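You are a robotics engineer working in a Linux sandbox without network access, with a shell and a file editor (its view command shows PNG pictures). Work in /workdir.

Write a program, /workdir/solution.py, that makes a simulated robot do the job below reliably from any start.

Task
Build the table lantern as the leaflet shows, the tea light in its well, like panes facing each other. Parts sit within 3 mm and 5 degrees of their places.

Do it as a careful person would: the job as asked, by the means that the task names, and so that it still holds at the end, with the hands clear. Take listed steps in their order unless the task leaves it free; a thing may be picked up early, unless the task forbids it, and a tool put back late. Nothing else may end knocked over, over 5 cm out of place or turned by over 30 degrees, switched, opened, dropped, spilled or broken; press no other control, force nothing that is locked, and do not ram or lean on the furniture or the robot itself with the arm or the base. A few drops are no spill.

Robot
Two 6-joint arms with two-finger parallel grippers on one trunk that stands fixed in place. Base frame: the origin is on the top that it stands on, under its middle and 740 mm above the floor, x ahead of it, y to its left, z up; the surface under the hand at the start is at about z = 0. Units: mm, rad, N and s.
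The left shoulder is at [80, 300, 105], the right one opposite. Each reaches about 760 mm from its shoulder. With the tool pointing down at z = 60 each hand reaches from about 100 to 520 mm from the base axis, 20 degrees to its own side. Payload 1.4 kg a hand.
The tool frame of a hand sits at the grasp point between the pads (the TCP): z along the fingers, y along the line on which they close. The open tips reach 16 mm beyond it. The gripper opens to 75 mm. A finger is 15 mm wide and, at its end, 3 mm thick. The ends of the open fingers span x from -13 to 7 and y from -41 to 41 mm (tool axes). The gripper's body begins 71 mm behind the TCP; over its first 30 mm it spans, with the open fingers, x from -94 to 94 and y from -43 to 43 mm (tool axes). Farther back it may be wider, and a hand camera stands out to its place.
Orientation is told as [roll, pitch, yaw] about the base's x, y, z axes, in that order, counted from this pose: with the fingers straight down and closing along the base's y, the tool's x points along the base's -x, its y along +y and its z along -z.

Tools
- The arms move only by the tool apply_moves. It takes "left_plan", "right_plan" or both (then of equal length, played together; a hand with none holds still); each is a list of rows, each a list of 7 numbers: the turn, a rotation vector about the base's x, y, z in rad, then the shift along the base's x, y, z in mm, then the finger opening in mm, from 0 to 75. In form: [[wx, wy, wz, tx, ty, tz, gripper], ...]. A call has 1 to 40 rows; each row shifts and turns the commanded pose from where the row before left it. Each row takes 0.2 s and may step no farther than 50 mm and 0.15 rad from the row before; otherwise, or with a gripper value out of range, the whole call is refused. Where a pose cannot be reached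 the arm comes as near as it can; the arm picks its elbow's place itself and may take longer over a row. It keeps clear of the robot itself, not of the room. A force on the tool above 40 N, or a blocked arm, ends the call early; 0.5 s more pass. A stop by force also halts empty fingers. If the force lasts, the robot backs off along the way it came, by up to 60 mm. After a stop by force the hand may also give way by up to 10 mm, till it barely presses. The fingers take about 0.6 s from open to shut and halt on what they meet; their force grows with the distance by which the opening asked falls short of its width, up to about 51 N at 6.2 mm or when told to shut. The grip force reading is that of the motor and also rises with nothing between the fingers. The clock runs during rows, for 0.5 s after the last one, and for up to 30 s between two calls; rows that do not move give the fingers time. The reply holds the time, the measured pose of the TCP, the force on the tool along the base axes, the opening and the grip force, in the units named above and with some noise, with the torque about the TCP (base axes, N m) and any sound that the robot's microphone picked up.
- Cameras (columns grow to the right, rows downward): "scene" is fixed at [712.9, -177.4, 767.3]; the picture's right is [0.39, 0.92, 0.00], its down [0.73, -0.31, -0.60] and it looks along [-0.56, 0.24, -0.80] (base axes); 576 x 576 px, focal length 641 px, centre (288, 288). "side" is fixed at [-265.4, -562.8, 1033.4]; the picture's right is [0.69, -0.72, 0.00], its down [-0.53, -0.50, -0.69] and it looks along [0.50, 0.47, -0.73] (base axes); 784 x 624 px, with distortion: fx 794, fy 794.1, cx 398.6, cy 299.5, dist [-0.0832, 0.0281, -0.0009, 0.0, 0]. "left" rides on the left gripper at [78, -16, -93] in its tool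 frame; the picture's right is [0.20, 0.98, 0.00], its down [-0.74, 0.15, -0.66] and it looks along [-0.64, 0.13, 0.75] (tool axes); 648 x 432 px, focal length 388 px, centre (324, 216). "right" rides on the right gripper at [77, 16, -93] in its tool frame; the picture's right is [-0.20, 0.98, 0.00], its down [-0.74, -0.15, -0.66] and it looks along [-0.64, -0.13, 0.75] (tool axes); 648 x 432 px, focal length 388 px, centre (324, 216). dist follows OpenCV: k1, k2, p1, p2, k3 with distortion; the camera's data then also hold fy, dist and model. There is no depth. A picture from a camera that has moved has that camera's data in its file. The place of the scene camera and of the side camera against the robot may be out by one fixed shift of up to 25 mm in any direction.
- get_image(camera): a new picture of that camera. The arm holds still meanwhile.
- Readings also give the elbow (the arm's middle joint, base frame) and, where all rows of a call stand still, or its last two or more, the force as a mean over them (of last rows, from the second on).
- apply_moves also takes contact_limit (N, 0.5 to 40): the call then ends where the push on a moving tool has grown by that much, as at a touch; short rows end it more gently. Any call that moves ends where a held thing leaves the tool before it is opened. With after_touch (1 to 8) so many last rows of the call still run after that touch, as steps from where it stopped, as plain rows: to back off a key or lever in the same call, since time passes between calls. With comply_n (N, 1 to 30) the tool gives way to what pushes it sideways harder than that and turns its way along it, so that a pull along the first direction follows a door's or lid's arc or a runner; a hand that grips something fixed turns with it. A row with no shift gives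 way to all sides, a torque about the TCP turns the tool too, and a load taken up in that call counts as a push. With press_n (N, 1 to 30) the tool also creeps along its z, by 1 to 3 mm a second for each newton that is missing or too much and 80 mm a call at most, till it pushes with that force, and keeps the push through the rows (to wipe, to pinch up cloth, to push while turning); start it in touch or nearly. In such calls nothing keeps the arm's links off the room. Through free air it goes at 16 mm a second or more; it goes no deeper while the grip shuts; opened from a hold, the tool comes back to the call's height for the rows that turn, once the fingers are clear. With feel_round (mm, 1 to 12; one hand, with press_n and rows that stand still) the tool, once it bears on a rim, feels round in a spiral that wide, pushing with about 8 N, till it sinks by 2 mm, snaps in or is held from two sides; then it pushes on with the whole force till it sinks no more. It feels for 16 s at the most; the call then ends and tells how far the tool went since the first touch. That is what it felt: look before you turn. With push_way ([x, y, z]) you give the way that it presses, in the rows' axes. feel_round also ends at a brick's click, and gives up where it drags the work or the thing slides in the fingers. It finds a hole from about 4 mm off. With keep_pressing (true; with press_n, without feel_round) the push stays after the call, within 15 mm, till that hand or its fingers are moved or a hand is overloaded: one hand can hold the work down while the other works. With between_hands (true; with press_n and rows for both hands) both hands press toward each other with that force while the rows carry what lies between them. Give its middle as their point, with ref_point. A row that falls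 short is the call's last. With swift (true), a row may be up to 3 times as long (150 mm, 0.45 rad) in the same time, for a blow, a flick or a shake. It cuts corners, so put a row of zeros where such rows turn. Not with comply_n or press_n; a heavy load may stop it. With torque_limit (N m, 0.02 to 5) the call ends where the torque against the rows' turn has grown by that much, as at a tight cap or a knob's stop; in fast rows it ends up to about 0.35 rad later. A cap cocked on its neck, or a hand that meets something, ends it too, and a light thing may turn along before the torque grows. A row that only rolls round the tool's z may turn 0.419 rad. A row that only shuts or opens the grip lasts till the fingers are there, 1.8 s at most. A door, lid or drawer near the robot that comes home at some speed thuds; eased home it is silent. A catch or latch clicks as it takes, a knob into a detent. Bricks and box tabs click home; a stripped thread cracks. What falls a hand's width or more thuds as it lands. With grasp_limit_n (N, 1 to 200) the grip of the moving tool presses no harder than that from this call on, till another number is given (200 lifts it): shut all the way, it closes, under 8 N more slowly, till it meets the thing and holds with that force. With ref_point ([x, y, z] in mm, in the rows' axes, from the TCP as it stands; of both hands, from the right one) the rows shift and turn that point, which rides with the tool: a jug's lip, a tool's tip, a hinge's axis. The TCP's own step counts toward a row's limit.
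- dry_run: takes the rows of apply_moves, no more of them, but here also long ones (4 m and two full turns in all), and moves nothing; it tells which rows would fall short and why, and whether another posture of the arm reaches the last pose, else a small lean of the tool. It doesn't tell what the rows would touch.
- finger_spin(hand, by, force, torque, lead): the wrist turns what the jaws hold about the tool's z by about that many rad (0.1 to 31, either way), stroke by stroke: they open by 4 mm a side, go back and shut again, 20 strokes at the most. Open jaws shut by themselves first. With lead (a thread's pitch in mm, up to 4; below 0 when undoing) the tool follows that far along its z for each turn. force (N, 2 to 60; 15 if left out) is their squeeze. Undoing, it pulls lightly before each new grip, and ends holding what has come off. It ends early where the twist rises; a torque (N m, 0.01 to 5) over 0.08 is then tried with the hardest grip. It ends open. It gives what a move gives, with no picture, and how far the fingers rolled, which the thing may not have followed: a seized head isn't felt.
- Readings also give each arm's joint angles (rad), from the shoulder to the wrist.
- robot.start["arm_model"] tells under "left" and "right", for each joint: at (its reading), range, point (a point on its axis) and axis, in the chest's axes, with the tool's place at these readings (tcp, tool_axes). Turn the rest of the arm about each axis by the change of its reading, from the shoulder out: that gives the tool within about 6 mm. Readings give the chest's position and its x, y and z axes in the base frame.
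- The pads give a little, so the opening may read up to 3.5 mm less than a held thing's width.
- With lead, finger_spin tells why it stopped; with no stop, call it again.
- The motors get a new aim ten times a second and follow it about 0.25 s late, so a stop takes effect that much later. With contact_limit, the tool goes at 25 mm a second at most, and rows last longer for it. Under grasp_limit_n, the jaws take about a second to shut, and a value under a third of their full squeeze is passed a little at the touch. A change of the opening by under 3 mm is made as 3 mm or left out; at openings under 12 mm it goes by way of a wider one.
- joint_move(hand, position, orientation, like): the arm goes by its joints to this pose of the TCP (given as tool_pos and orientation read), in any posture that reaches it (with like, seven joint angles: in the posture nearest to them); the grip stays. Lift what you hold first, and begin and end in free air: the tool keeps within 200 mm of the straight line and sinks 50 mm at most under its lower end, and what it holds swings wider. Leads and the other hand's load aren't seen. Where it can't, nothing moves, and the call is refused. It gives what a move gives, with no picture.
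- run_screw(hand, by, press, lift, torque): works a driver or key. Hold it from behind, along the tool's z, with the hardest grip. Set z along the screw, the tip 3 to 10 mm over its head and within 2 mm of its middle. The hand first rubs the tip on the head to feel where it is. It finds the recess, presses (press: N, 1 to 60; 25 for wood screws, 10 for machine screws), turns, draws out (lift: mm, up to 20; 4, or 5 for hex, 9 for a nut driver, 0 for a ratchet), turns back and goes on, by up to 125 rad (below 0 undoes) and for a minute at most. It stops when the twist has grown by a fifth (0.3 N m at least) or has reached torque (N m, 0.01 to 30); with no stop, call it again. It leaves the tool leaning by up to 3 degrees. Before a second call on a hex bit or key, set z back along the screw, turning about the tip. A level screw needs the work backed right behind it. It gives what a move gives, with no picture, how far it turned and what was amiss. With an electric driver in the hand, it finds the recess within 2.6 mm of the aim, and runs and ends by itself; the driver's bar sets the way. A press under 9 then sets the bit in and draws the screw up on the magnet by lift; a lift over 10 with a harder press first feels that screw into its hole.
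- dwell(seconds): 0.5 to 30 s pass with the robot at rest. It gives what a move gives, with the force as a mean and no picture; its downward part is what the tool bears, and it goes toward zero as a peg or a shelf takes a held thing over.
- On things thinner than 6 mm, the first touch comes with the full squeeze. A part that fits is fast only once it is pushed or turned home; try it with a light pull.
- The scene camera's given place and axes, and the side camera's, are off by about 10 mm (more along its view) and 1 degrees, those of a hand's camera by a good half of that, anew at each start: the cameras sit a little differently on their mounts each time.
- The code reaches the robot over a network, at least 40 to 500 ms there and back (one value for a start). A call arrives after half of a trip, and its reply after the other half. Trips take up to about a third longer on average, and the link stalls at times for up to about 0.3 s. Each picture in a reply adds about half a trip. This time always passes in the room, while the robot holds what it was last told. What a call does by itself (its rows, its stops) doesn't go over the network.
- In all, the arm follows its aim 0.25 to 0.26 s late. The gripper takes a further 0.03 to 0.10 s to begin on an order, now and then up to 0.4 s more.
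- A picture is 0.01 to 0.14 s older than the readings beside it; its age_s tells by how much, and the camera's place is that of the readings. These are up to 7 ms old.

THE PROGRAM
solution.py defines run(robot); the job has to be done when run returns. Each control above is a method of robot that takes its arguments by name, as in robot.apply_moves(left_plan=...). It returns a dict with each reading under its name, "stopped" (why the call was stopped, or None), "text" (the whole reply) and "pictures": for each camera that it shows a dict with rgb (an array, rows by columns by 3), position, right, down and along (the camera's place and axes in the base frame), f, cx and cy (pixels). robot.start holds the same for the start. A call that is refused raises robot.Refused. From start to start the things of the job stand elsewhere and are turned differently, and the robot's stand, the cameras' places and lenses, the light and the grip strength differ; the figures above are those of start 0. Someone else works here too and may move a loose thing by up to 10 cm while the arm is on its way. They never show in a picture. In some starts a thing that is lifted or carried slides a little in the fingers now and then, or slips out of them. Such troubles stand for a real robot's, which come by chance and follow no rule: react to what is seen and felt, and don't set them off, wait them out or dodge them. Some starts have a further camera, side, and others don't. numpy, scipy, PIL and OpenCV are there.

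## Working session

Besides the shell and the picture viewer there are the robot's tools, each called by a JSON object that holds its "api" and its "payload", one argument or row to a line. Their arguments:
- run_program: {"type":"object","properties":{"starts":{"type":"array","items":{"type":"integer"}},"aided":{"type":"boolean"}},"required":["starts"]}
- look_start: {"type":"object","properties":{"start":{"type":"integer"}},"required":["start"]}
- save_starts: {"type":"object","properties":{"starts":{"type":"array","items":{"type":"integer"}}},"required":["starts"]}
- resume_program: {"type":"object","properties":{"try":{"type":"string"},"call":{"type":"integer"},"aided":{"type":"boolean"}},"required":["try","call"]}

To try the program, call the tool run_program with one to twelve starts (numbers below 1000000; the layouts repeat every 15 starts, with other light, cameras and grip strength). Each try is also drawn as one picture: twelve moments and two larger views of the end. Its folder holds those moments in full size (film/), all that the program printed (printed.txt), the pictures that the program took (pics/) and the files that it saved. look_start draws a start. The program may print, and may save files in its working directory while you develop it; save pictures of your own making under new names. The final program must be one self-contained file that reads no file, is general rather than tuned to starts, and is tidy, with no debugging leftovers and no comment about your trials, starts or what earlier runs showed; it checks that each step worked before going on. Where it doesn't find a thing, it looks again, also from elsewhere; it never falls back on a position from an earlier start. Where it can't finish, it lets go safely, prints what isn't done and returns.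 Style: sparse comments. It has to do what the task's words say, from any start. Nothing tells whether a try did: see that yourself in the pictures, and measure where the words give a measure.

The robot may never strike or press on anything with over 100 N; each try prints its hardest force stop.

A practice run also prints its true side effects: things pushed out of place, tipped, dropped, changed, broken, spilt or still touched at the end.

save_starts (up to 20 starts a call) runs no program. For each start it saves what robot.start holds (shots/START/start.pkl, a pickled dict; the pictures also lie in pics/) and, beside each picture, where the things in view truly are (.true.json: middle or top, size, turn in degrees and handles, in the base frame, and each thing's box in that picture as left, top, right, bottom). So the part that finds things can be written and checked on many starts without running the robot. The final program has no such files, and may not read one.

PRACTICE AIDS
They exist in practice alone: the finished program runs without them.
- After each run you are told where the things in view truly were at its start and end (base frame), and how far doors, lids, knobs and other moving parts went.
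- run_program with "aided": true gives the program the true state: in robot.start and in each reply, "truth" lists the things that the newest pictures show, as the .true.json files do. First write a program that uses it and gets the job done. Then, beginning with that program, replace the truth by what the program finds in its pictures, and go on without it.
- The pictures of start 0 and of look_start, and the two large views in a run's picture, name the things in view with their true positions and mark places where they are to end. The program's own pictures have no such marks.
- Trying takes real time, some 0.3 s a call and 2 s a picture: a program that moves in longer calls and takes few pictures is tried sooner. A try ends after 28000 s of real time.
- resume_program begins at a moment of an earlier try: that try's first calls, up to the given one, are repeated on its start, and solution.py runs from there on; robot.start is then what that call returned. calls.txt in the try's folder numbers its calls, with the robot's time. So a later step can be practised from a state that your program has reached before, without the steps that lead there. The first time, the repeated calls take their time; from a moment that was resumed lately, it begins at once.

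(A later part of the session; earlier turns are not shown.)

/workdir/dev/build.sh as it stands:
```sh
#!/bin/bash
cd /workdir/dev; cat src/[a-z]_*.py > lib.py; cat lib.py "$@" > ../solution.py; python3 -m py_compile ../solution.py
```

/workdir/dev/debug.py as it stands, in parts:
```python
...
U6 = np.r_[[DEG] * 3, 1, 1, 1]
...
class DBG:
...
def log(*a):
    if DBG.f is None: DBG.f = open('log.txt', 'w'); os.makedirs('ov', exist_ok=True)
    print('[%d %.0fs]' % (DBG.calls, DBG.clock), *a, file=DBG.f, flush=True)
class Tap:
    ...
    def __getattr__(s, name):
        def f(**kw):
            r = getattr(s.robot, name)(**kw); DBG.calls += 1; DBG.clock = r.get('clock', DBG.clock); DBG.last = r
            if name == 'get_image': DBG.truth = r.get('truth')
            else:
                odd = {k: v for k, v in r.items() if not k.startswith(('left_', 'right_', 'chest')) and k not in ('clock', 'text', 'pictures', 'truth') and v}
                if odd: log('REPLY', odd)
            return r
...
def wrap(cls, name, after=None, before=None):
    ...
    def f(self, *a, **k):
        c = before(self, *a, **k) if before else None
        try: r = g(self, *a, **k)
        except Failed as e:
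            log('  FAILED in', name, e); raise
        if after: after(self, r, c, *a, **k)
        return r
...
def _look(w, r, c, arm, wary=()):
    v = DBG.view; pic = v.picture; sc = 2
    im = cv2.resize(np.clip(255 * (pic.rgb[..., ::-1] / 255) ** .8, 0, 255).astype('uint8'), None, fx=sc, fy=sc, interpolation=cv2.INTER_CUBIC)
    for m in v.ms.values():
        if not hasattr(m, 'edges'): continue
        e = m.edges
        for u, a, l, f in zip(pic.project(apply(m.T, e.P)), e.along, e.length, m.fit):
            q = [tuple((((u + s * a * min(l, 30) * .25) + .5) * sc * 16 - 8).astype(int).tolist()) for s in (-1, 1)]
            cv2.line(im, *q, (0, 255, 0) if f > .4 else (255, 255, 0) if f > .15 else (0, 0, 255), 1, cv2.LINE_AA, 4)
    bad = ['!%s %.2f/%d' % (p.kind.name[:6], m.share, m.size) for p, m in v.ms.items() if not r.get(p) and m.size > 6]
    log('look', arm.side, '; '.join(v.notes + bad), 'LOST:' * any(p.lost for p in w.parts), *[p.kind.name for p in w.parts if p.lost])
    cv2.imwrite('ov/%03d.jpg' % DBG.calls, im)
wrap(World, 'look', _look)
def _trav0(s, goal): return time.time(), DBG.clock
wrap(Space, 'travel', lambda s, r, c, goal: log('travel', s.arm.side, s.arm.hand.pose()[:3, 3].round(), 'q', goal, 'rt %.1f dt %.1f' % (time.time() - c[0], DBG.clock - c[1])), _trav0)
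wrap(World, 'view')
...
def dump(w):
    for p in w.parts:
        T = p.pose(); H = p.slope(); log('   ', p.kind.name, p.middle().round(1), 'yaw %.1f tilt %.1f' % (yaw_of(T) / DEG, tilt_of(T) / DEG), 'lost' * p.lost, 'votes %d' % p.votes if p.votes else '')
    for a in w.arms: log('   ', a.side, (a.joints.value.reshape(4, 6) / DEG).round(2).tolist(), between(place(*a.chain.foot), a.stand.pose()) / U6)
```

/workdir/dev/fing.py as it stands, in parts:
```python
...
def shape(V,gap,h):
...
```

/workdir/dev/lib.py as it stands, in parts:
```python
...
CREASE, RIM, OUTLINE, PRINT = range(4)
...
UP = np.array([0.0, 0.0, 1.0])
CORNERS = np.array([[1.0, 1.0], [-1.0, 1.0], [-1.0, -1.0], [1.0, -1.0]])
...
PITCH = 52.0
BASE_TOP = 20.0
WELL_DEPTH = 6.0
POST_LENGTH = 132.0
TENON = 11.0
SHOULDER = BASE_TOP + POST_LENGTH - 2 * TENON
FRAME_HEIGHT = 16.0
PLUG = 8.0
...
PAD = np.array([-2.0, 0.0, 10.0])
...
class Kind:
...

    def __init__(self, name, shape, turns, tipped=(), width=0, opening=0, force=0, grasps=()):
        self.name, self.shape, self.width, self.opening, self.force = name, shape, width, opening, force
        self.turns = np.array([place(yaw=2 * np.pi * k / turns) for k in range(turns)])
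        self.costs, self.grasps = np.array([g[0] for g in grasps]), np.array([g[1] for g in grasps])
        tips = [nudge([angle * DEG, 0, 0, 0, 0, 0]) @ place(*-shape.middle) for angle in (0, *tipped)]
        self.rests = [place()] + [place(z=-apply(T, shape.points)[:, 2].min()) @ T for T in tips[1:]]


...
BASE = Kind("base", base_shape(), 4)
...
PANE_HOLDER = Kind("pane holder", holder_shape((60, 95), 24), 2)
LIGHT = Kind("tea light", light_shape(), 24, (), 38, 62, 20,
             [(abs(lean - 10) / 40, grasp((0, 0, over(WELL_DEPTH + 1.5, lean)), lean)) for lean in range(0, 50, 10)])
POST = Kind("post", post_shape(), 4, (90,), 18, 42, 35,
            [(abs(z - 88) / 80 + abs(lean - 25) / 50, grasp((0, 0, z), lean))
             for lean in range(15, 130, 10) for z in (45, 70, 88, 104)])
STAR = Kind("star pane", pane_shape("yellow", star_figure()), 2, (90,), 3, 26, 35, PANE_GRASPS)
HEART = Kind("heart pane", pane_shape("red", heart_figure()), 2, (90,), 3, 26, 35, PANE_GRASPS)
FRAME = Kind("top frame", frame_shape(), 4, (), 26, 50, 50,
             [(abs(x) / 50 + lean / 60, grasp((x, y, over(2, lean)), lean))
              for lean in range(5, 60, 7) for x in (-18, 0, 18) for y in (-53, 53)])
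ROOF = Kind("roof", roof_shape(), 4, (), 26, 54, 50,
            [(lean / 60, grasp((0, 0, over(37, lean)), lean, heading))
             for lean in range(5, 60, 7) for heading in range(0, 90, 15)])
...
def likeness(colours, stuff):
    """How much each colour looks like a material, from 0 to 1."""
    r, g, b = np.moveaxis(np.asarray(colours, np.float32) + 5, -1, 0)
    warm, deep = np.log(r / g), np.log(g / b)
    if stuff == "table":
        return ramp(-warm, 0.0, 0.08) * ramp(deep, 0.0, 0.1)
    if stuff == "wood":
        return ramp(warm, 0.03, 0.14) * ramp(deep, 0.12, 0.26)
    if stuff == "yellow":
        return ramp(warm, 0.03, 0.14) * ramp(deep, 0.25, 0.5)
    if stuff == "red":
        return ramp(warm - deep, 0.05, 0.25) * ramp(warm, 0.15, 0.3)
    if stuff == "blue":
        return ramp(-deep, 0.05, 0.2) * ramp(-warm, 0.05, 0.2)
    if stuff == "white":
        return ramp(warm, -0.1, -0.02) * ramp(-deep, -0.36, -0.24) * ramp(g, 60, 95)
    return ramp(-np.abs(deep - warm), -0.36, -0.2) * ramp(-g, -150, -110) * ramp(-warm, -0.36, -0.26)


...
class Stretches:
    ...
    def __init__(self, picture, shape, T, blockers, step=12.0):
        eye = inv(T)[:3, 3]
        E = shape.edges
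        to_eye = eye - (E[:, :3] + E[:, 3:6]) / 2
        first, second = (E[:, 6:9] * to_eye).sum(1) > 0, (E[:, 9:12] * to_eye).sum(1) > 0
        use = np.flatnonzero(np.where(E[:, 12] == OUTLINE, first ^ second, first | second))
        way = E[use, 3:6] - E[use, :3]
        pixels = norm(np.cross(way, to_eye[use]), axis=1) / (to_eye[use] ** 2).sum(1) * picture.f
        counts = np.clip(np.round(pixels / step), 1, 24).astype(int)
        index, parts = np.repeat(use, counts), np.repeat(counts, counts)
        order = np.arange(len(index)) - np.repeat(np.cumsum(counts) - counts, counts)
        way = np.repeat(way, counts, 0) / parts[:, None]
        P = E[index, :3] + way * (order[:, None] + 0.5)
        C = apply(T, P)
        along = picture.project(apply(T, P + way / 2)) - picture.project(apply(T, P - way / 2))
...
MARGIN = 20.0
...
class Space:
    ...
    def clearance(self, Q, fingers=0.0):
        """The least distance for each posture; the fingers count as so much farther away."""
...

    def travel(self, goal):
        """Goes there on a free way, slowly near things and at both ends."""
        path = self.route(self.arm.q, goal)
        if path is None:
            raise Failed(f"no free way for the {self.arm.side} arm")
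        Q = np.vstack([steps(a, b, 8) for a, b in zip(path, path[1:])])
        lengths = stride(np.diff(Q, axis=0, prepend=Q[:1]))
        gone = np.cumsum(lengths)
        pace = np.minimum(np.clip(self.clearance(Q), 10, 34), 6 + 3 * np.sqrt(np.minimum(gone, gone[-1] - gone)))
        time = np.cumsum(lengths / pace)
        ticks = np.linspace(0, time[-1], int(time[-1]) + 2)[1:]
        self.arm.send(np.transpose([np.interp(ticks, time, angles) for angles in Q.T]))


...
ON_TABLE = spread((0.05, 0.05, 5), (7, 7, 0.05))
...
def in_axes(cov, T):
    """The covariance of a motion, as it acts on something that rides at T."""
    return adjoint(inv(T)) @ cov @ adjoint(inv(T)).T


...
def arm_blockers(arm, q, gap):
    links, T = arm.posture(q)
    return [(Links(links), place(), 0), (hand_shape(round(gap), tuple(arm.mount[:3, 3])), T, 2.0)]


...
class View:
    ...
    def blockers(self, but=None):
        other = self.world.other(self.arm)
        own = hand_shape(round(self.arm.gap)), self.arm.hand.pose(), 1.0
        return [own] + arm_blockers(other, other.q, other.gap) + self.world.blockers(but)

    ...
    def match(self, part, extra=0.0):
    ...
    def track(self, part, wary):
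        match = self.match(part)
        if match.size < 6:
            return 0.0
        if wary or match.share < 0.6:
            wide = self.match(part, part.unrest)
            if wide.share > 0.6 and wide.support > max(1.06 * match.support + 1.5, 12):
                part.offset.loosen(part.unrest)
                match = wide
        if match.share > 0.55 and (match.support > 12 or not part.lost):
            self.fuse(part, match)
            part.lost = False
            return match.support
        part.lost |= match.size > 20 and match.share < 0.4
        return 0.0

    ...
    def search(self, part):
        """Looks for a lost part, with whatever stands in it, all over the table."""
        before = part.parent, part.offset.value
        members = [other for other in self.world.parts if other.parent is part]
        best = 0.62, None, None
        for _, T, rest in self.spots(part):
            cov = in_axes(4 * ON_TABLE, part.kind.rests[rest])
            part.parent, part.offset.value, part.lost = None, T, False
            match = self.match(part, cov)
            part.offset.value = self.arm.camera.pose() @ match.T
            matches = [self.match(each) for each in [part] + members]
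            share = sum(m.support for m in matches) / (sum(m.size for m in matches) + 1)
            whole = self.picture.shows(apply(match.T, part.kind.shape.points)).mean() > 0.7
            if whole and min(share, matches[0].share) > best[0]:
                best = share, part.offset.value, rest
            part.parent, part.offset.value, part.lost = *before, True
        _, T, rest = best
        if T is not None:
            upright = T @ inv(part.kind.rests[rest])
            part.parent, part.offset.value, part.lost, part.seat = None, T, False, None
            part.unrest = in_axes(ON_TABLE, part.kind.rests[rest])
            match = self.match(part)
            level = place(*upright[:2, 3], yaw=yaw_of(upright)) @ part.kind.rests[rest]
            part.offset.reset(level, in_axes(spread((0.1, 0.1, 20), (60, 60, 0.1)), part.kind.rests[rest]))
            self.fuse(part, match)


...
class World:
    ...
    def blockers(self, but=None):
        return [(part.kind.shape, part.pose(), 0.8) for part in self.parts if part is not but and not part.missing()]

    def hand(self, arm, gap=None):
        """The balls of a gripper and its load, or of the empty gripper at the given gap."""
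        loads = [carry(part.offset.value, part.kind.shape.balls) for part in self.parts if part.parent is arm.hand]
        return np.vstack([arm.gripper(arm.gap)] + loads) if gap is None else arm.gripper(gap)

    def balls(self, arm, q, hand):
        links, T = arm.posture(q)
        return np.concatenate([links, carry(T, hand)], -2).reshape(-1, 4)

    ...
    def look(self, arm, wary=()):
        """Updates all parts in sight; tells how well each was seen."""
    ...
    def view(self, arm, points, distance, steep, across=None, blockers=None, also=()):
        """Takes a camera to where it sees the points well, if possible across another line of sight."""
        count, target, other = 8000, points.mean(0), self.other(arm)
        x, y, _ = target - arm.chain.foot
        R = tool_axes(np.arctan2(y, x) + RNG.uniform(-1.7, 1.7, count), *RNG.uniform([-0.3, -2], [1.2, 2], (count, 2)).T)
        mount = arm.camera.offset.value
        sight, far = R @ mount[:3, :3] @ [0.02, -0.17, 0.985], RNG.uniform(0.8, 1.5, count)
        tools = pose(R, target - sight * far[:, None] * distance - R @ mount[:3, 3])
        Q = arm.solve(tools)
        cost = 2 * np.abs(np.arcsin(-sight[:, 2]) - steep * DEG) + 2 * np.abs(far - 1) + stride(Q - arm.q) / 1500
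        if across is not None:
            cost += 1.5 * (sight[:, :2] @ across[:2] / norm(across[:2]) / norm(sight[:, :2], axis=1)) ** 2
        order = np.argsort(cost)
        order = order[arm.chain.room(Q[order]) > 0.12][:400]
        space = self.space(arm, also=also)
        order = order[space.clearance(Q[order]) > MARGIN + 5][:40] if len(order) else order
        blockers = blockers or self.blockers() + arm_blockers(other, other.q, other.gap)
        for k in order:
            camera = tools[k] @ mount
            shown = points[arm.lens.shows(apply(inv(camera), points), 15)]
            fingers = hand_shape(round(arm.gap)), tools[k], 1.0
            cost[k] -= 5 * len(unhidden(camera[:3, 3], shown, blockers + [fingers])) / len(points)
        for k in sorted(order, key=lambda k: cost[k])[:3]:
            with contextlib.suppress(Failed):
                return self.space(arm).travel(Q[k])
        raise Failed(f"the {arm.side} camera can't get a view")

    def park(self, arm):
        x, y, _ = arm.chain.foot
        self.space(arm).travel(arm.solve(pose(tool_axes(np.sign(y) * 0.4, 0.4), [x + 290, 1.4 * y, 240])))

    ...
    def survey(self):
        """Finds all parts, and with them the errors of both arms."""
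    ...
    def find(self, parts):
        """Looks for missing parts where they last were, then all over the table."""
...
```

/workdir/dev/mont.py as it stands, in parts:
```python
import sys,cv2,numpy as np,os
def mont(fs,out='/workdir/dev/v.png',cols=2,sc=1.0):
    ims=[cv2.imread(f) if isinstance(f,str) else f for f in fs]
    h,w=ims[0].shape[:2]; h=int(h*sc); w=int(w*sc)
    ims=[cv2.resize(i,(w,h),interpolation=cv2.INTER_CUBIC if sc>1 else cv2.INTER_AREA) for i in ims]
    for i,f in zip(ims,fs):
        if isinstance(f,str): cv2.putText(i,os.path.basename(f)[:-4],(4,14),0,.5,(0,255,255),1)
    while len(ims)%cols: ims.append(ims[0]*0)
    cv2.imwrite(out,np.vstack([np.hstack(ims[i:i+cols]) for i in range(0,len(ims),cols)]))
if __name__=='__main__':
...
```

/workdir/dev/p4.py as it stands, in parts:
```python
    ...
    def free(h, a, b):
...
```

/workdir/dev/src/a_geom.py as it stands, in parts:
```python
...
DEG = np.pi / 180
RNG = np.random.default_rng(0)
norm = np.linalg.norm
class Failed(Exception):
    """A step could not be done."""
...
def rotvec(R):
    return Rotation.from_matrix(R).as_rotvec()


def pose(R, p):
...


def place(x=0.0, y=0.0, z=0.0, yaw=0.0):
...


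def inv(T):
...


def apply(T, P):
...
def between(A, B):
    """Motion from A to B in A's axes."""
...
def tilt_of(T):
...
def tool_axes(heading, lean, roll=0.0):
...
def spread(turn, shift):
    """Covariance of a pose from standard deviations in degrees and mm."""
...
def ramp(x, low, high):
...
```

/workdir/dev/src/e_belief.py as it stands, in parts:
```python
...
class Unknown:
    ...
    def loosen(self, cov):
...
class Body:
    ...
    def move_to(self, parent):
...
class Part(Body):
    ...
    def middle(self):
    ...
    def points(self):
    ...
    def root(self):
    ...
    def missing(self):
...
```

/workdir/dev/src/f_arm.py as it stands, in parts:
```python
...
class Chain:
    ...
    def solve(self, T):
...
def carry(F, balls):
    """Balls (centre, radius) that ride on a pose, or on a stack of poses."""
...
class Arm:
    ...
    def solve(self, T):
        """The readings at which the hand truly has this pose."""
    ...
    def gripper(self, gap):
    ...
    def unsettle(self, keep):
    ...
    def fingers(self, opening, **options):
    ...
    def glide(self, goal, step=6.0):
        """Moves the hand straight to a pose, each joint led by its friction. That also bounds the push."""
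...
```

```bash
cd /workdir; sed -i "s/'lost' \* p.lost/'lost' * bool(p.lost)/" dev/debug.py; cat runs/008_start3/log.txt; cd dev; python3 mont.py 3 0.5 ../runs/008_start3/ov/*.jpg
```

```text
[1 2s] REPLY {"left joints allow a turn about the tool's z of": [2.094, -2.094]}
[1 2s]   glide left z 195.2 err [-2.6  2.2  0.2] [0.2 0.3 0. ] lead [-6. -1. -6. -4.  4. -4.] F [3.7, -1.4, 2.0] gap 75.0
[2 3s] REPLY {"left joints allow a turn about the tool's z of": [2.094, -2.094]}
[2 3s] fingers left 75.0 -> 75.0 0.2
[3 5s] REPLY {"right joints allow a turn about the tool's z of": [2.094, -2.094]}
[3 5s]   glide right z 191.9 err [-1.7  0.3 -3.1] [0.1 0.6 0.1] lead [ -0.  -5. -16.  -1.  -0.   2.] F [2.0, 0.5, 0.3] gap 75.0
[4 6s] REPLY {"right joints allow a turn about the tool's z of": [2.094, -2.094]}
[4 6s] fingers right 75.0 -> 75.0 0.0
[5 9s] REPLY {"left joints allow a turn about the tool's z of": [2.094, -2.094]}
[5 9s] travel left [349. 419. 240.] q [ 0.39  0.05  1.07  1.61 -0.   -0.01] rt 1.4 dt 2.7
[7 11s] REPLY {"right joints allow a turn about the tool's z of": [2.094, -2.094]}
[7 11s] travel right [ 350. -417.  239.] q [-0.39  0.05  1.07  1.61  0.    0.01] rt 1.3 dt 2.6
[9 16s] REPLY {"left joints allow a turn about the tool's z of": [3.142, -1.222]}
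[9 16s] travel left [219. 103. 210.] q [-0.67 -0.2   1.45  1.58  0.18 -0.76] rt 2.2 dt 4.6
[10 16s] look left base 0.90/77; !top fr 0.40/50; !base 0.90/77; !post h 0.25/18; !pane h 0.32/17; !tea li 0.25/11; !post 0.09/39; !post 0.06/16; !post 0.11/39; !star p 0.18/21 LOST: top frame roof post holder pane holder tea light
[11 21s] REPLY {"left joints allow a turn about the tool's z of": [4.189, 0.0]}
[11 21s] travel left [323. 130. 224.] q [-0.48 -0.2   1.43  1.47 -0.09 -1.91] rt 2.4 dt 5.2
[12 21s] look left base 0.80/19; post h 0.89/40; !top fr 0.27/92; !post h 0.89/40; !tea li 0.13/18; !post 0.78/49; !post 0.74/50; !post 0.66/47; !post 0.73/48 LOST: top frame roof pane holder tea light
[12 21s]   FAILED in view the left camera can't get a view
[13 26s] REPLY {"left joints allow a turn about the tool's z of": [3.316, -1.047]}
[13 26s] travel left [127.  69. 226.] q [-1.   -0.3   1.48  1.59  0.23 -0.95] rt 2.4 dt 5.1
[14 26s] look left base 0.89/65; pane h 0.90/22; tea li 0.91/20; !top fr 0.30/39; !pane h 0.90/22; !tea li 0.91/20; !heart  0.00/7; !star p 0.02/7; !heart  0.11/8; !star p 0.15/28 LOST: top frame roof
[15 33s] REPLY {"left joints allow a turn about the tool's z of": [2.094, -2.094]}
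[15 33s] travel left [350. 416. 241.] q [ 0.38  0.07  1.04  1.59 -0.01  0.01] rt 3.0 dt 6.3
[16 37s] REPLY {"right joints allow a turn about the tool's z of": [1.222, -3.142]}
[16 37s] travel right [ 203. -125.  226.] q [ 0.57 -0.3   1.48  1.65 -0.27  0.75] rt 2.1 dt 4.2
[17 37s] look right base 0.93/62; post h 0.87/13; pane h 0.96/36; post 0.83/38; post 0.82/37; !star p 0.22/11; !heart  0.45/30; !star p 0.40/31 LOST: top frame roof star pane
[18 41s] REPLY {"right joints allow a turn about the tool's z of": [1.047, -3.491]}
[18 41s] travel right [ 243. -202.  242.] q [-0.06 -0.49  1.65  1.6  -0.48  1.02] rt 2.0 dt 4.3
[19 41s] look right pane h 0.92/38; heart  0.63/33; heart  0.65/33; !star p 0.09/45; !star p 0.48/38 LOST: top frame roof star pane
[19 41s]   FAILED in view the right camera can't get a view
[20 46s] REPLY {"right joints allow a turn about the tool's z of": [1.047, -3.316]}
[20 46s] travel right [110. -87. 223.] q [ 0.95 -0.39  1.57  1.62 -0.27  0.97] rt 2.3 dt 5.1
[21 46s] look right base 0.92/63; post h 0.76/12; pane h 0.97/14; tea li 0.88/20; post 0.77/27; post 0.85/42; post 0.77/28; roof 0.89/47; !roof 0.89/47; !star p 0.13/42; !heart  0.35/8; !star p 0.50/27 LOST: top frame star pane heart pane
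[22 53s] REPLY {"right joints allow a turn about the tool's z of": [2.094, -2.094]}
[22 53s] travel right [ 350. -415.  240.] q [-0.38  0.12  1.    1.64 -0.03 -0.  ] rt 3.0 dt 6.5
[23 54s] REPLY {"left joints allow a turn about the tool's z of": [2.094, -2.094]}
[23 54s] travel left [349. 419. 241.] q [ 0.38  0.07  1.04  1.59 -0.01  0.01] rt 0.6 dt 0.9
[24 60s] REPLY {"right joints allow a turn about the tool's z of": [4.014, -0.175]}
[24 60s] travel right [ 364. -292.  201.] q [ 0.17 -0.04  1.36  1.62 -0.01 -1.83] rt 3.0 dt 6.2
[25 60s] look right base 0.87/39; post h 0.79/14; pane h 0.73/44; post 0.56/8; heart  0.84/52; star p 0.76/40; heart  0.86/29; star p 0.70/12; top fr 0.88/37; !top fr 0.88/37; !post 0.53/8; !post 0.48/27 
[25 60s]     top frame [144.7 143.8   8. ] yaw 80.8 tilt 0.0  
[25 60s]     roof [  89.8 -114.8   28. ] yaw 81.9 tilt 0.0  
[25 60s]     base [316.1  25.7  11. ] yaw 2.8 tilt 0.0  
[25 60s]     post holder [380.1 211.4  12.1] yaw 8.0 tilt 0.1  
[25 60s]     pane holder [ 376.5 -180.1   13.1] yaw -1.1 tilt 0.1  
[25 60s]     tea light [148.8   7.1  18.7] yaw 1.9 tilt 0.0  
```

View /workdir/dev/v.png

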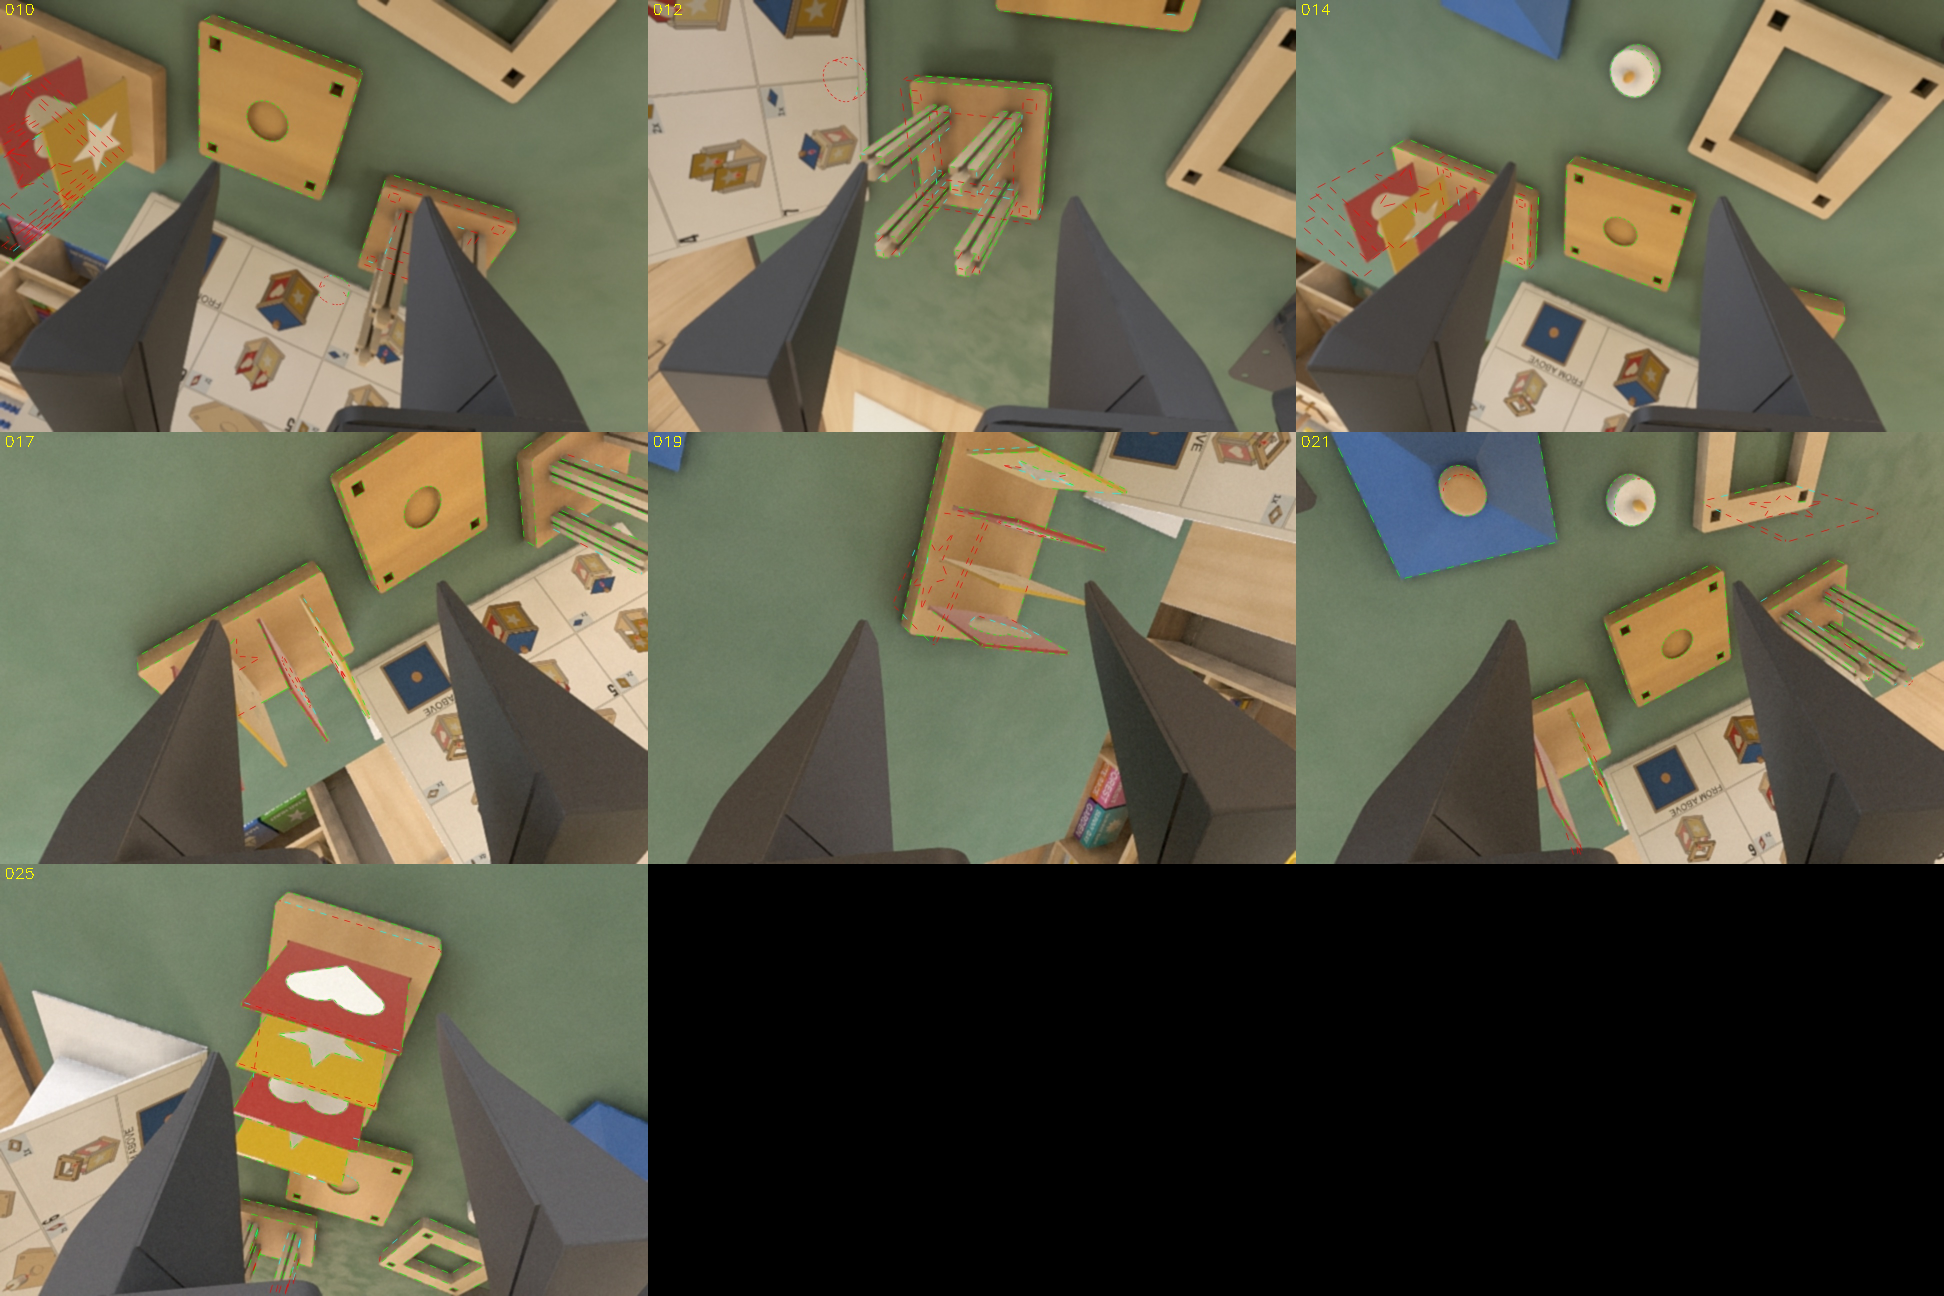

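```bash
cd /workdir/dev; cat > ed.py <<'E'
def sub(f,a,b,n=1):
    p='/workdir/dev/'+(f if f.endswith('.py') else [x for x in __import__('glob').glob('src/%s_*.py'%f,root_dir='/workdir/dev')][0]);s=open(p).read()
    assert s.count(a)>=1 and (n==0 or s.count(a)==n),(f,a,s.count(a))
    open(p,'w').write(s.replace(a,b))
def cut(f,a,b,new):
    p='/workdir/dev/'+(f if f.endswith('.py') else [x for x in __import__('glob').glob('src/%s_*.py'%f,root_dir='/workdir/dev')][0]);s=open(p).read()
    i=s.index(a);j=s.index(b,i+1) if b else len(s)
    open(p,'w').write(s[:i]+new+s[j:])
E
python3 - <<'E'
from ed import *
sub('d','''        use = np.flatnonzero(np.where(E[:, 12] == OUTLINE, first ^ second, first | second))
''','''        frontal = (E[:, 6:9] * to_eye).sum(1) > 0.3 * norm(to_eye, axis=1)
        use = np.flatnonzero(np.select([E[:, 12] == OUTLINE, E[:, 12] == PRINT], [first ^ second, frontal], first | second))
''')
sub('d','ramp(warm, 0.03, 0.14) * ramp(deep, 0.25, 0.5)','ramp(warm, 0.0, 0.1) * ramp(deep, 0.12, 0.3)')
sub('h','match.size > 20 and match.share < 0.4','bool(match.size > 15 and match.share < 0.3)')
sub('h','''            cov = in_axes(4 * ON_TABLE, part.kind.rests[rest])
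''','''            cov = in_axes(4 * ON_TABLE, part.kind.rests[rest])
            if members:
                T = max(T @ part.kind.turns, key=lambda U: U[:3, 0] @ before[1][:3, 0])
''')
sub('h',"part.kind.shape.points)).mean() > 0.7","part.kind.shape.points)).mean() > 0.6")
sub('i','''        return [(part.kind.shape, part.pose(), 0.8) for part in self.parts if part is not but and not part.missing()]
''','''        return [(part.kind.shape, part.pose(), 0.8) for part in self.parts if part is not but and not part.root().lost]
''')
sub('i','''        order = order[arm.chain.room(Q[order]) > 0.12][:400]
''','''        lowest = carry(tools[order], np.r_[[[0, 0, 16, 0]], [[*mount[:3, 3], 30]]]) @ [0, 0, 1, -1]
        order = order[(arm.chain.room(Q[order]) > 0.1) & (lowest.min(1) > max(self.floor, 30) + MARGIN)][:500]
''')
sub('i','count, target, other = 8000','count, target, other = 20000')
sub('i','RNG.uniform([-0.3, -2], [1.2, 2]','RNG.uniform([-0.6, -2], [1.2, 2]')
sub('c','width=0, opening=0, force=0, grasps=()):','mouth=0, width=0, opening=0, force=0, grasps=()):')
sub('c','''        self.name, self.shape, self.width, self.opening, self.force = name, shape, width, opening, force
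''','''        self.name, self.shape, self.mouth = name, shape, mouth
        self.width, self.opening, self.force = width, opening, force
''')
sub('c','24, (), 38','24, (), WELL_DEPTH, 38');sub('c','(90,), 18','(90,), TENON, 18');sub('c','(90,), 3,','(90,), POST_LENGTH - TENON, 3,',2)
sub('c','(), 26, 50','(), TENON, 26, 50');sub('c','(), 26, 54','(), PLUG, 26, 54')
sub('g','''    def travel(self, goal):
        """Goes there on a free way, slowly near things and at both ends."""''','''    def travel(self, goal, short=0.0):
        """Goes there, or to so far short of it, on a free way: slowly near things and at both ends."""''')
sub('g','''        gone = np.cumsum(lengths)
''','''        gone = np.cumsum(lengths)
        if gone[-1] < short + 5:
            return
        Q, lengths, gone = (values[gone <= gone[-1] - short] for values in (Q, lengths, gone))
''')
sub('debug.py','def _trav0(s, goal):','def _trav0(s, goal, *a):');sub('debug.py',"lambda s, r, c, goal: log('travel'","lambda s, r, c, goal, *a: log('travel'")
sub('debug.py',"and k not in (","and 'joints allow' not in k and k not in (")
sub('debug.py',"if not r.get(p) and m.size > 6]","if not r.get(p) and m.size > 6 and m.share < .55]")
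E
cat > src/j_build.py <<'E'
# ---------------------------------------------------------------- building

BACK = place(z=-48)
LIFT = 32.0
HOVER = 22.0
IN_FINGERS = spread((0.5, 6, 0.5), (4, 0.3, 5))
IN_SEAT = spread(3, (3, 3, 5))
STEPS = [(LIGHT, [place(z=BASE_TOP - WELL_DEPTH)]),
         (POST, [place(*corner * PITCH, BASE_TOP - TENON) for corner in CORNERS]),
         (STAR, [place(0, y, BASE_TOP) for y in (-PITCH, PITCH)]),
         (HEART, [place(x, 0, BASE_TOP, np.pi / 2) for x in (-PITCH, PITCH)]),
         (FRAME, [place(z=SHOULDER)]),
         (ROOF, [place(z=SHOULDER + FRAME_HEIGHT - PLUG)])]


def apart(first, second):
    return (cdist(first[:, :3], second[:, :3]) - first[:, 3:] - second[:, 3]).min()


class Builder(World):
    def merits(self, arm, part, T, grasps, height):
        """For each turn and grasp, how well the arm holds the part from pose T up to a height above it."""
        tools = T @ part.kind.turns[:, None] @ grasps
        Q = arm.solve(np.array([tools @ BACK] + [place(z=z) @ tools for z in (0, height / 2, height)]))
        room = arm.chain.room(Q).min(0)
        merit = np.full(room.shape, -np.inf)
        space = self.space(arm, part.kind.opening, but=part, alone=True)
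        for index in zip(*np.nonzero(room > 0.04)):
            clear = space.clearance(Q[:, *index], fingers=9).min()
            if clear > 6:
                merit[index] = -0.06 / min(room[index], 0.3) - 6 / min(clear, 25)
        return merit

    def seat_merits(self, arm, part, seat, grasps):
        return self.merits(arm, part, self.base.pose() @ seat, grasps, part.kind.mouth + HOVER)

    def way_out(self, part):
        """How far a part has to rise to be free."""
        if part.seat is None:
            return LIFT
        return max(LIFT, (self.base.pose() @ part.seat - part.pose())[2, 3] + part.kind.mouth + HOVER)

    def choose(self, part, seat):
        """The arm and the grasp to take a part with: one that also seats it, else one to hand it over from."""
        kind, options = part.kind, []
        for arm in self.arms:
            taking = self.merits(arm, part, part.pose(), kind.grasps, self.way_out(part))
            if taking.max() > -np.inf:
                seating = self.seat_merits(arm, part, seat, kind.grasps).max(0)
                options += [(taking[k, g] + max(seating[g], -10) - kind.costs[g], arm, kind.turns[k] @ kind.grasps[g])
                            for g, k in enumerate(taking.argmax(0)) if taking[k, g] > -np.inf]
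        for merit, arm, grip in sorted(options, key=lambda option: -option[0])[:25]:
            if merit > -10 or self.meeting(arm, part, grip, seat):
                return arm, grip
        raise Failed(f"no hold takes the {kind.name} to its seat")

    def meeting(self, giver, part, held, seat):
        """Joint angles at which to offer a part to the other hand, and the grasp for that hand; or None."""
        kind, taker, count = part.kind, self.other(giver), 4000
        axes = tool_axes(*RNG.uniform([-2.5, 0, -1.5], [2.5, 1.5, 1.5], (count, 3)).T)
        tools = pose(axes, RNG.uniform([170, -100, 150], [400, 100, 320], (count, 3)))
        giving = giver.chain.room(giver.solve(np.array([tools, tools @ BACK]))).min(0)
        tools, giving = tools[giving > 0.12], giving[giving > 0.12]
        loaded = np.vstack([giver.gripper(kind.opening), carry(inv(held), kind.shape.balls)])
        spaces = [self.space(arm, kind.opening, but=part, alone=True) for arm in (giver, taker)]
        spaces[0].hand = loaded
        options = [(turn @ grip, cost) for grip, cost in zip(kind.grasps, kind.costs) for turn in kind.turns
                   if apart(carry(held, giver.gripper(kind.opening)), carry(turn @ grip, spaces[1].hand)) > 12]
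        grips, costs = (np.array([option[k] for option in options]) for k in (0, 1))
        merit = self.seat_merits(taker, part, seat, grips.reshape(-1, 4, 4)).max(0) - costs
        for grip in grips[np.argsort(-merit)[:min(12, np.isfinite(merit).sum())]]:
            taken = tools @ inv(held) @ grip
            Q = taker.solve(np.array([taken, taken @ BACK]))
            room = np.minimum(giving, taker.chain.room(Q).min(0))
            for k in np.argsort(-room)[:min(25, (room > 0.12).sum())]:
                q = giver.solve(np.array([tools[k], tools[k] @ BACK]))
                links = self.balls(giver, q, loaded[:2]), self.balls(taker, Q[:, k], spaces[1].hand[:2])
                if min(spaces[0].clearance(q).min(), spaces[1].clearance(Q[:, k]).min(), apart(*links)) > MARGIN:
                    return q[0], grip
        return None

    def make_way(self, arm, Q):
        """Parks the other arm if it is where this one is going."""
        other = self.other(arm)
        if apart(self.balls(arm, Q, self.hand(arm)), self.balls(other, other.q, self.hand(other))) < 2 * MARGIN:
            self.park(other)

    def reach(self, arm, body, offset, eyes, watch):
        """Takes the hand to an offset from a part, with a halt on the way to see that nothing has moved."""
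        for short in (130, 0):
            goal = body.pose() @ offset
            self.space(arm).travel(arm.solve(goal), short)
            for eye in eyes:
                self.look(eye, watch)
            if any(part.missing() for part in watch) or norm(between(goal, body.pose() @ offset)[3:]) > 15:
                raise Failed(f"the {body.kind.name} isn't where it was")

    def take(self, arm, part, grip):
        """Shuts the fingers on a part."""
        kind = part.kind
        arm.fingers(kind.opening)
        self.reach(arm, part, grip @ BACK, [arm], [part])
        arm.glide(part.pose() @ grip @ place(z=-16))
        self.look(arm, [part])
        if part.missing():
            arm.glide(arm.hand.pose() @ BACK)
            raise Failed(f"the {kind.name} isn't where it was")
        for _ in range(5):
            arm.glide(part.pose() @ grip, 4)
            if (np.abs(between(part.pose() @ grip, arm.hand.pose())[3:]) < (1.2, 0.6, 1)).all():
                break
        arm.fingers(0.0, grasp_limit_n=kind.force)
        if not -4.5 < arm.gap - kind.width < 3:
            arm.fingers(kind.opening)
            arm.glide(arm.hand.pose() @ BACK)
            self.look(arm, [part])
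            raise Failed(f"the fingers missed the {kind.name}")
        part.root().offset.loosen(part.root().unrest * 0.1 ** 2)
        part.move_to(arm.hand)
        part.unrest = in_axes(IN_FINGERS, part.offset.value)
        part.offset.loosen(in_axes(spread(1.5, 1), part.offset.value))

    def fetch(self, part, seat):
        arm, grip = self.choose(part, seat)
        height = self.way_out(part)
        self.make_way(arm, arm.solve(np.array([part.pose() @ grip, place(z=height + 60) @ part.pose() @ grip])))
        self.take(arm, part, grip)
        part.seat = None
        arm.glide(place(z=height) @ arm.hand.pose(), 5)
        self.check_hold(arm, part)

    def check_hold(self, arm, part):
        part.offset.loosen(part.unrest * 0.05 ** 2)
        self.look(arm, [part])
        if part.lost or part.parent is not arm.hand or arm.gap < part.kind.width - 4.5:
            raise Failed(f"the {part.kind.name} has left the fingers")

    def hand_over(self, giver, part, seat):
        meeting = self.meeting(giver, part, inv(part.offset.value), seat)
        if not meeting:
            raise Failed(f"the {part.kind.name} can't be seated as it is held")
        q, grip = meeting
        taker = self.other(giver)
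        self.make_way(giver, q)
        self.space(giver).travel(q)
        self.check_hold(giver, part)
        self.take(taker, part, grip)
        giver.fingers(part.kind.opening)
        giver.glide(giver.hand.pose() @ BACK)
        self.check_hold(taker, part)
        return taker

    def aim(self, part, seat):
        """The seat's pose, shifted with the tops of the parts that guide into it."""
        base, shifts = self.base.pose(), [np.zeros(3)]
        guides = [other for other in self.parts if other.seat is not None
                  and other.kind is {STAR: POST, HEART: POST, FRAME: POST, ROOF: FRAME}.get(part.kind)
                  and norm((other.seat - seat)[:2, 3]) < 1.5 * PITCH]
        tops = [UP * guide.kind.shape.points[:, 2].max() for guide in guides]
        shifts = [apply(guide.pose(), top) - apply(base @ guide.seat, top) for guide, top in zip(guides, tops)] or shifts
        return place(*np.mean(shifts, 0)[:2]) @ base @ seat

    def offset(self, part, seat):
        """How far the foot of a part is beside its way in, and how high above its seat."""
        D = inv(self.aim(part, seat)) @ part.pose()
        foot = np.zeros((1, 3)) if part.kind is LIGHT else part.kind.shape.points[part.kind.shape.points[:, 2] < 1]
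        return norm((apply(D, foot) - foot)[:, :2], axis=1).max(), D[2, 3]

    def insert(self, arm, part, seat):
        """Lines the part up over its seat and lowers it; where it catches, lifts it and tries anew."""
        eye, mouth = self.other(arm), part.kind.mouth

        def steer(height, aside):
            arm.glide(place(*aside, height) @ self.aim(part, seat) @ inv(part.offset.value), 4)
            return self.offset(part, seat)

        def watch():
            self.look(eye, [self.base, part])
            self.check_hold(arm, part)
            if self.base.lost or self.offset(part, seat)[0] > 20:
                raise Failed("the base isn't where it was")
            return self.offset(part, seat)

        for attempt in range(8):
            aside = RNG.normal(0, 0.15 * attempt, 2)
            for k in range(8):
                miss, height = steer(mouth + 3.5, aside)
                if k in (0, 2):
                    miss, height = watch()
                if k and miss < 0.5 + norm(aside) and abs(height - mouth - 3.5) < 2:
                    break
            stalls = 0
            while stalls < 2 and height > -0.5:
                step = 5 if height > mouth - 16 else 18
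                before, height = height, steer(max(height - step, -2.0), aside * (height > mouth - 3))[1]
                stalls = stalls + 1 if before - height < 0.7 else 0
            self.base.offset.loosen(self.base.unrest * 0.1 ** 2)
            arm.unsettle(0.3)
            if watch()[1] < 1.8:
                return
        steer(mouth + HOVER, (0, 0))
        raise Failed(f"the {part.kind.name} doesn't go in")

    def release(self, arm, part, seat):
        arm.glide(arm.hand.pose())
        arm.fingers(part.kind.opening)
        part.move_to(self.base)
        part.seat, part.unrest = seat, IN_SEAT
        part.offset.loosen(IN_SEAT * 0.3 ** 2)
        self.base.offset.loosen(self.base.unrest * 0.05 ** 2)
        arm.glide(arm.hand.pose() @ BACK)

    def deliver(self, arm, part, seat):
        kind = part.kind
        if self.seat_merits(arm, part, seat, inv(part.offset.value)).max() == -np.inf:
            arm = self.hand_over(arm, part, seat)
        eye, grip = self.other(arm), inv(part.offset.value)
        seat = seat @ kind.turns[self.seat_merits(arm, part, seat, grip).argmax()]
        stages = [self.base.pose() @ place(z=z) @ seat for z in (0, kind.mouth, kind.mouth + HOVER)]
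        Q = arm.solve(stages @ grip)
        others = [blocker for blocker in self.blockers(part) if blocker[0] is not BASE.shape]
        foot = kind.shape.points[np.argsort(kind.shape.points[:, 2])[:len(kind.shape.points) // 2]]
        self.view(eye, apply(stages[1], foot + UP * 3), 200, 30, stages[1][:3, 3] - (stages[1] @ grip @ arm.mount)[:3, 3],
                  others + arm_blockers(arm, Q[1], arm.gap), [self.balls(arm, Q, self.hand(arm)) + [0, 0, 0, 15]])
        self.reach(arm, self.base, place(z=kind.mouth + HOVER) @ seat @ grip, [eye, arm], [self.base, part])
        self.insert(arm, part, seat)
        self.release(arm, part, seat)
        for camera in (arm, eye):
            self.look(camera, [part])

    def misfit(self, part):
        """How far, in mm and degrees, a part is from its seat."""
        D = inv(part.seat) @ part.offset.value
        angle = tilt_of(D) if part.kind is LIGHT else norm(rotvec(D[:3, :3]))
        return norm(apply(D, part.kind.shape.middle) - part.kind.shape.middle), angle / DEG

    def seated(self, part):
        return part.seat is not None and not part.missing() and (np.array(self.misfit(part)) < (2.4, 4)).all()

    def fill(self, part, seat):
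        self.find([part, self.base])
        self.fetch(part, seat)
        self.deliver(next(arm for arm in self.arms if part.parent is arm.hand), part, seat)
        if not self.seated(part):
            raise Failed(f"the {part.kind.name} isn't seated")

    def build(self):
        self.survey()
        for kind, seats in STEPS:
            parts = [part for part in self.parts if part.kind is kind]
            foot = min((arm.chain.foot for arm in self.arms), key=lambda foot: norm(foot - parts[0].middle()))
            parts.sort(key=lambda part: norm(part.middle() - foot))
            for part, seat in zip(parts, sorted(seats, key=lambda seat: -norm((self.base.pose() @ seat)[:3, 3] - foot))):
                self.fill(part, seat)
        for arm in self.arms:
            self.park(arm)


E
cat >> debug.py <<'E'
def state(w):
    bodies = w.parts + [a.hand for a in w.arms]
    return dict(cov=w.belief.cov.copy(), values=[u.value.copy() for u in w.belief.unknowns], far=w.far_side, floor=w.floor,
        parts=[(p.kind.name, bodies.index(p.parent) if p.parent else None, {k: v for k, v in vars(p).items() if k not in ('kind', 'parent', 'belief', 'offset')}) for p in w.parts],
        arms=[{k: v for k, v in vars(a).items() if isinstance(v, (np.ndarray, float, int))} for a in w.arms])
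def restore(w, s):
    bodies = w.parts + [a.hand for a in w.arms]; kinds = {k.name: k for k in globals().values() if isinstance(k, Kind)}
    w.belief.cov = s['cov'].copy(); w.far_side = s['far']; w.floor = s['floor']
    for u, v in zip(w.belief.unknowns, s['values']): u.value = v
    for p, (k, i, d) in zip(w.parts, s['parts']): p.kind = kinds[k]; p.parent = None if i is None else bodies[i]; vars(p).update(d)
    for a, d in zip(w.arms, s['arms']): vars(a).update(d)
def _save(w, *a, **k):
    os.makedirs('st', exist_ok=True); pickle.dump(state(w), open('st/%03d.pkl' % (DBG.calls + 1), 'wb'))
wrap(World, 'look', None, _save)
def _ch(w, r, c, part, seat):
    arm, g = r; T = part.pose() @ g
    log('CHOOSE', part.kind.name, arm.side, 'pad', apply(g, PAD).round(), 'lean %.0f' % (np.arccos(-T[2, 2]) / DEG), 'seat', seat[:3, 3], 'rt %.1f' % (time.time() - c))
wrap(Builder, 'choose', _ch, lambda *a: time.time())
wrap(Builder, 'check_hold', lambda w, r, c, arm, part: log('  hold: pad', apply(inv(part.offset.value), PAD).round(1), 'up in tool', (np.arcsin(part.offset.value[:2, 2]) / DEG).round(1)))
wrap(Builder, 'insert', lambda w, r, c, arm, part, seat: log('INSERTED', np.round(w.offset(part, seat), 1)))
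def _del(w, r, c, arm, part, seat): log('DELIVERED', part.kind.name, np.round(w.misfit(part), 1), between(part.seat, part.offset.value) / U6)
wrap(Builder, 'deliver', _del)
for _n in ('take', 'hand_over', 'reach'): wrap(Builder, _n)
E
cat > p6.py <<'E'
def run(robot):
    pickle.dump(robot.start, open('start.pkl', 'wb'))
    w = Builder(Tap(robot))
    try: w.build()
    except Exception: log(traceback.format_exc())
    dump(w); print('rt %.0f' % (time.time() - DBG.t0), 'seated', sum(w.seated(p) for p in w.parts))
E
./build.sh debug.py p6.py
```

```text
(no output)
```

{"api": "run_program", "payload": {
  "starts": [3],
  "aided": true
}}

```text
start 3: the program ran to its end; ended at 70 s after 35 calls; force stops 0; side effects: lantern light is still touched; picture: runs/009_start3/film.png
truly, at the start (base frame, mm): lantern base middle [329.0, 26.0, 10.0], turned -87.0 degrees; grooved post middle [356.0, 239.0, 77.0], turned -82.0 degrees; grooved post middle [365.0, 175.0, 77.0], turned -82.0 degrees; grooved post middle [428.0, 184.0, 77.0], turned -82.0 degrees; grooved post middle [419.0, 248.0, 77.0], turned -82.0 degrees; star pane middle [391.0, -113.0, 64.0], turned -1.0 degrees; heart pane middle [390.0, -158.0, 64.0], turned -1.0 degrees; star pane middle [389.0, -203.0, 64.0], turned -1.0 degrees; heart pane middle [388.0, -248.0, 64.0], turned -1.0 degrees; battery tea light middle [161.0, 7.0, 19.0], turned -81.0 degrees; top frame middle [158.0, 144.0, 8.0], turned -99.0 degrees; lantern roof middle [103.0, -115.0, 28.0], turned -98.0 degrees; pane holder middle [390.0, -180.0, 12.0], turned -91.0 degrees; post holder middle [392.0, 212.0, 11.0], turned -82.0 degrees; leaflet middle [610.0, 102.0, 133.0], turned -92.0 degrees
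truly, at the end (base frame, mm): lantern base middle [329.0, 26.0, 10.0], turned -87.0 degrees; grooved post middle [356.0, 239.0, 77.0], turned -82.0 degrees; grooved post middle [365.0, 175.0, 77.0], turned -82.0 degrees; grooved post middle [428.0, 184.0, 77.0], turned -82.0 degrees; grooved post middle [419.0, 248.0, 77.0], turned -82.0 degrees; star pane middle [391.0, -113.0, 64.0], turned -1.0 degrees; heart pane middle [390.0, -158.0, 64.0], turned -1.0 degrees; star pane middle [389.0, -203.0, 64.0], turned -1.0 degrees; heart pane middle [388.0, -248.0, 64.0], turned -1.0 degrees; battery tea light middle [161.0, 9.0, 47.0], turned -81.0 degrees; top frame middle [158.0, 144.0, 8.0], turned -99.0 degrees; lantern roof middle [103.0, -115.0, 28.0], turned -98.0 degrees; pane holder middle [390.0, -180.0, 12.0], turned -91.0 degrees; post holder middle [392.0, 212.0, 11.0], turned -82.0 degrees
rt 50 seated 0
```

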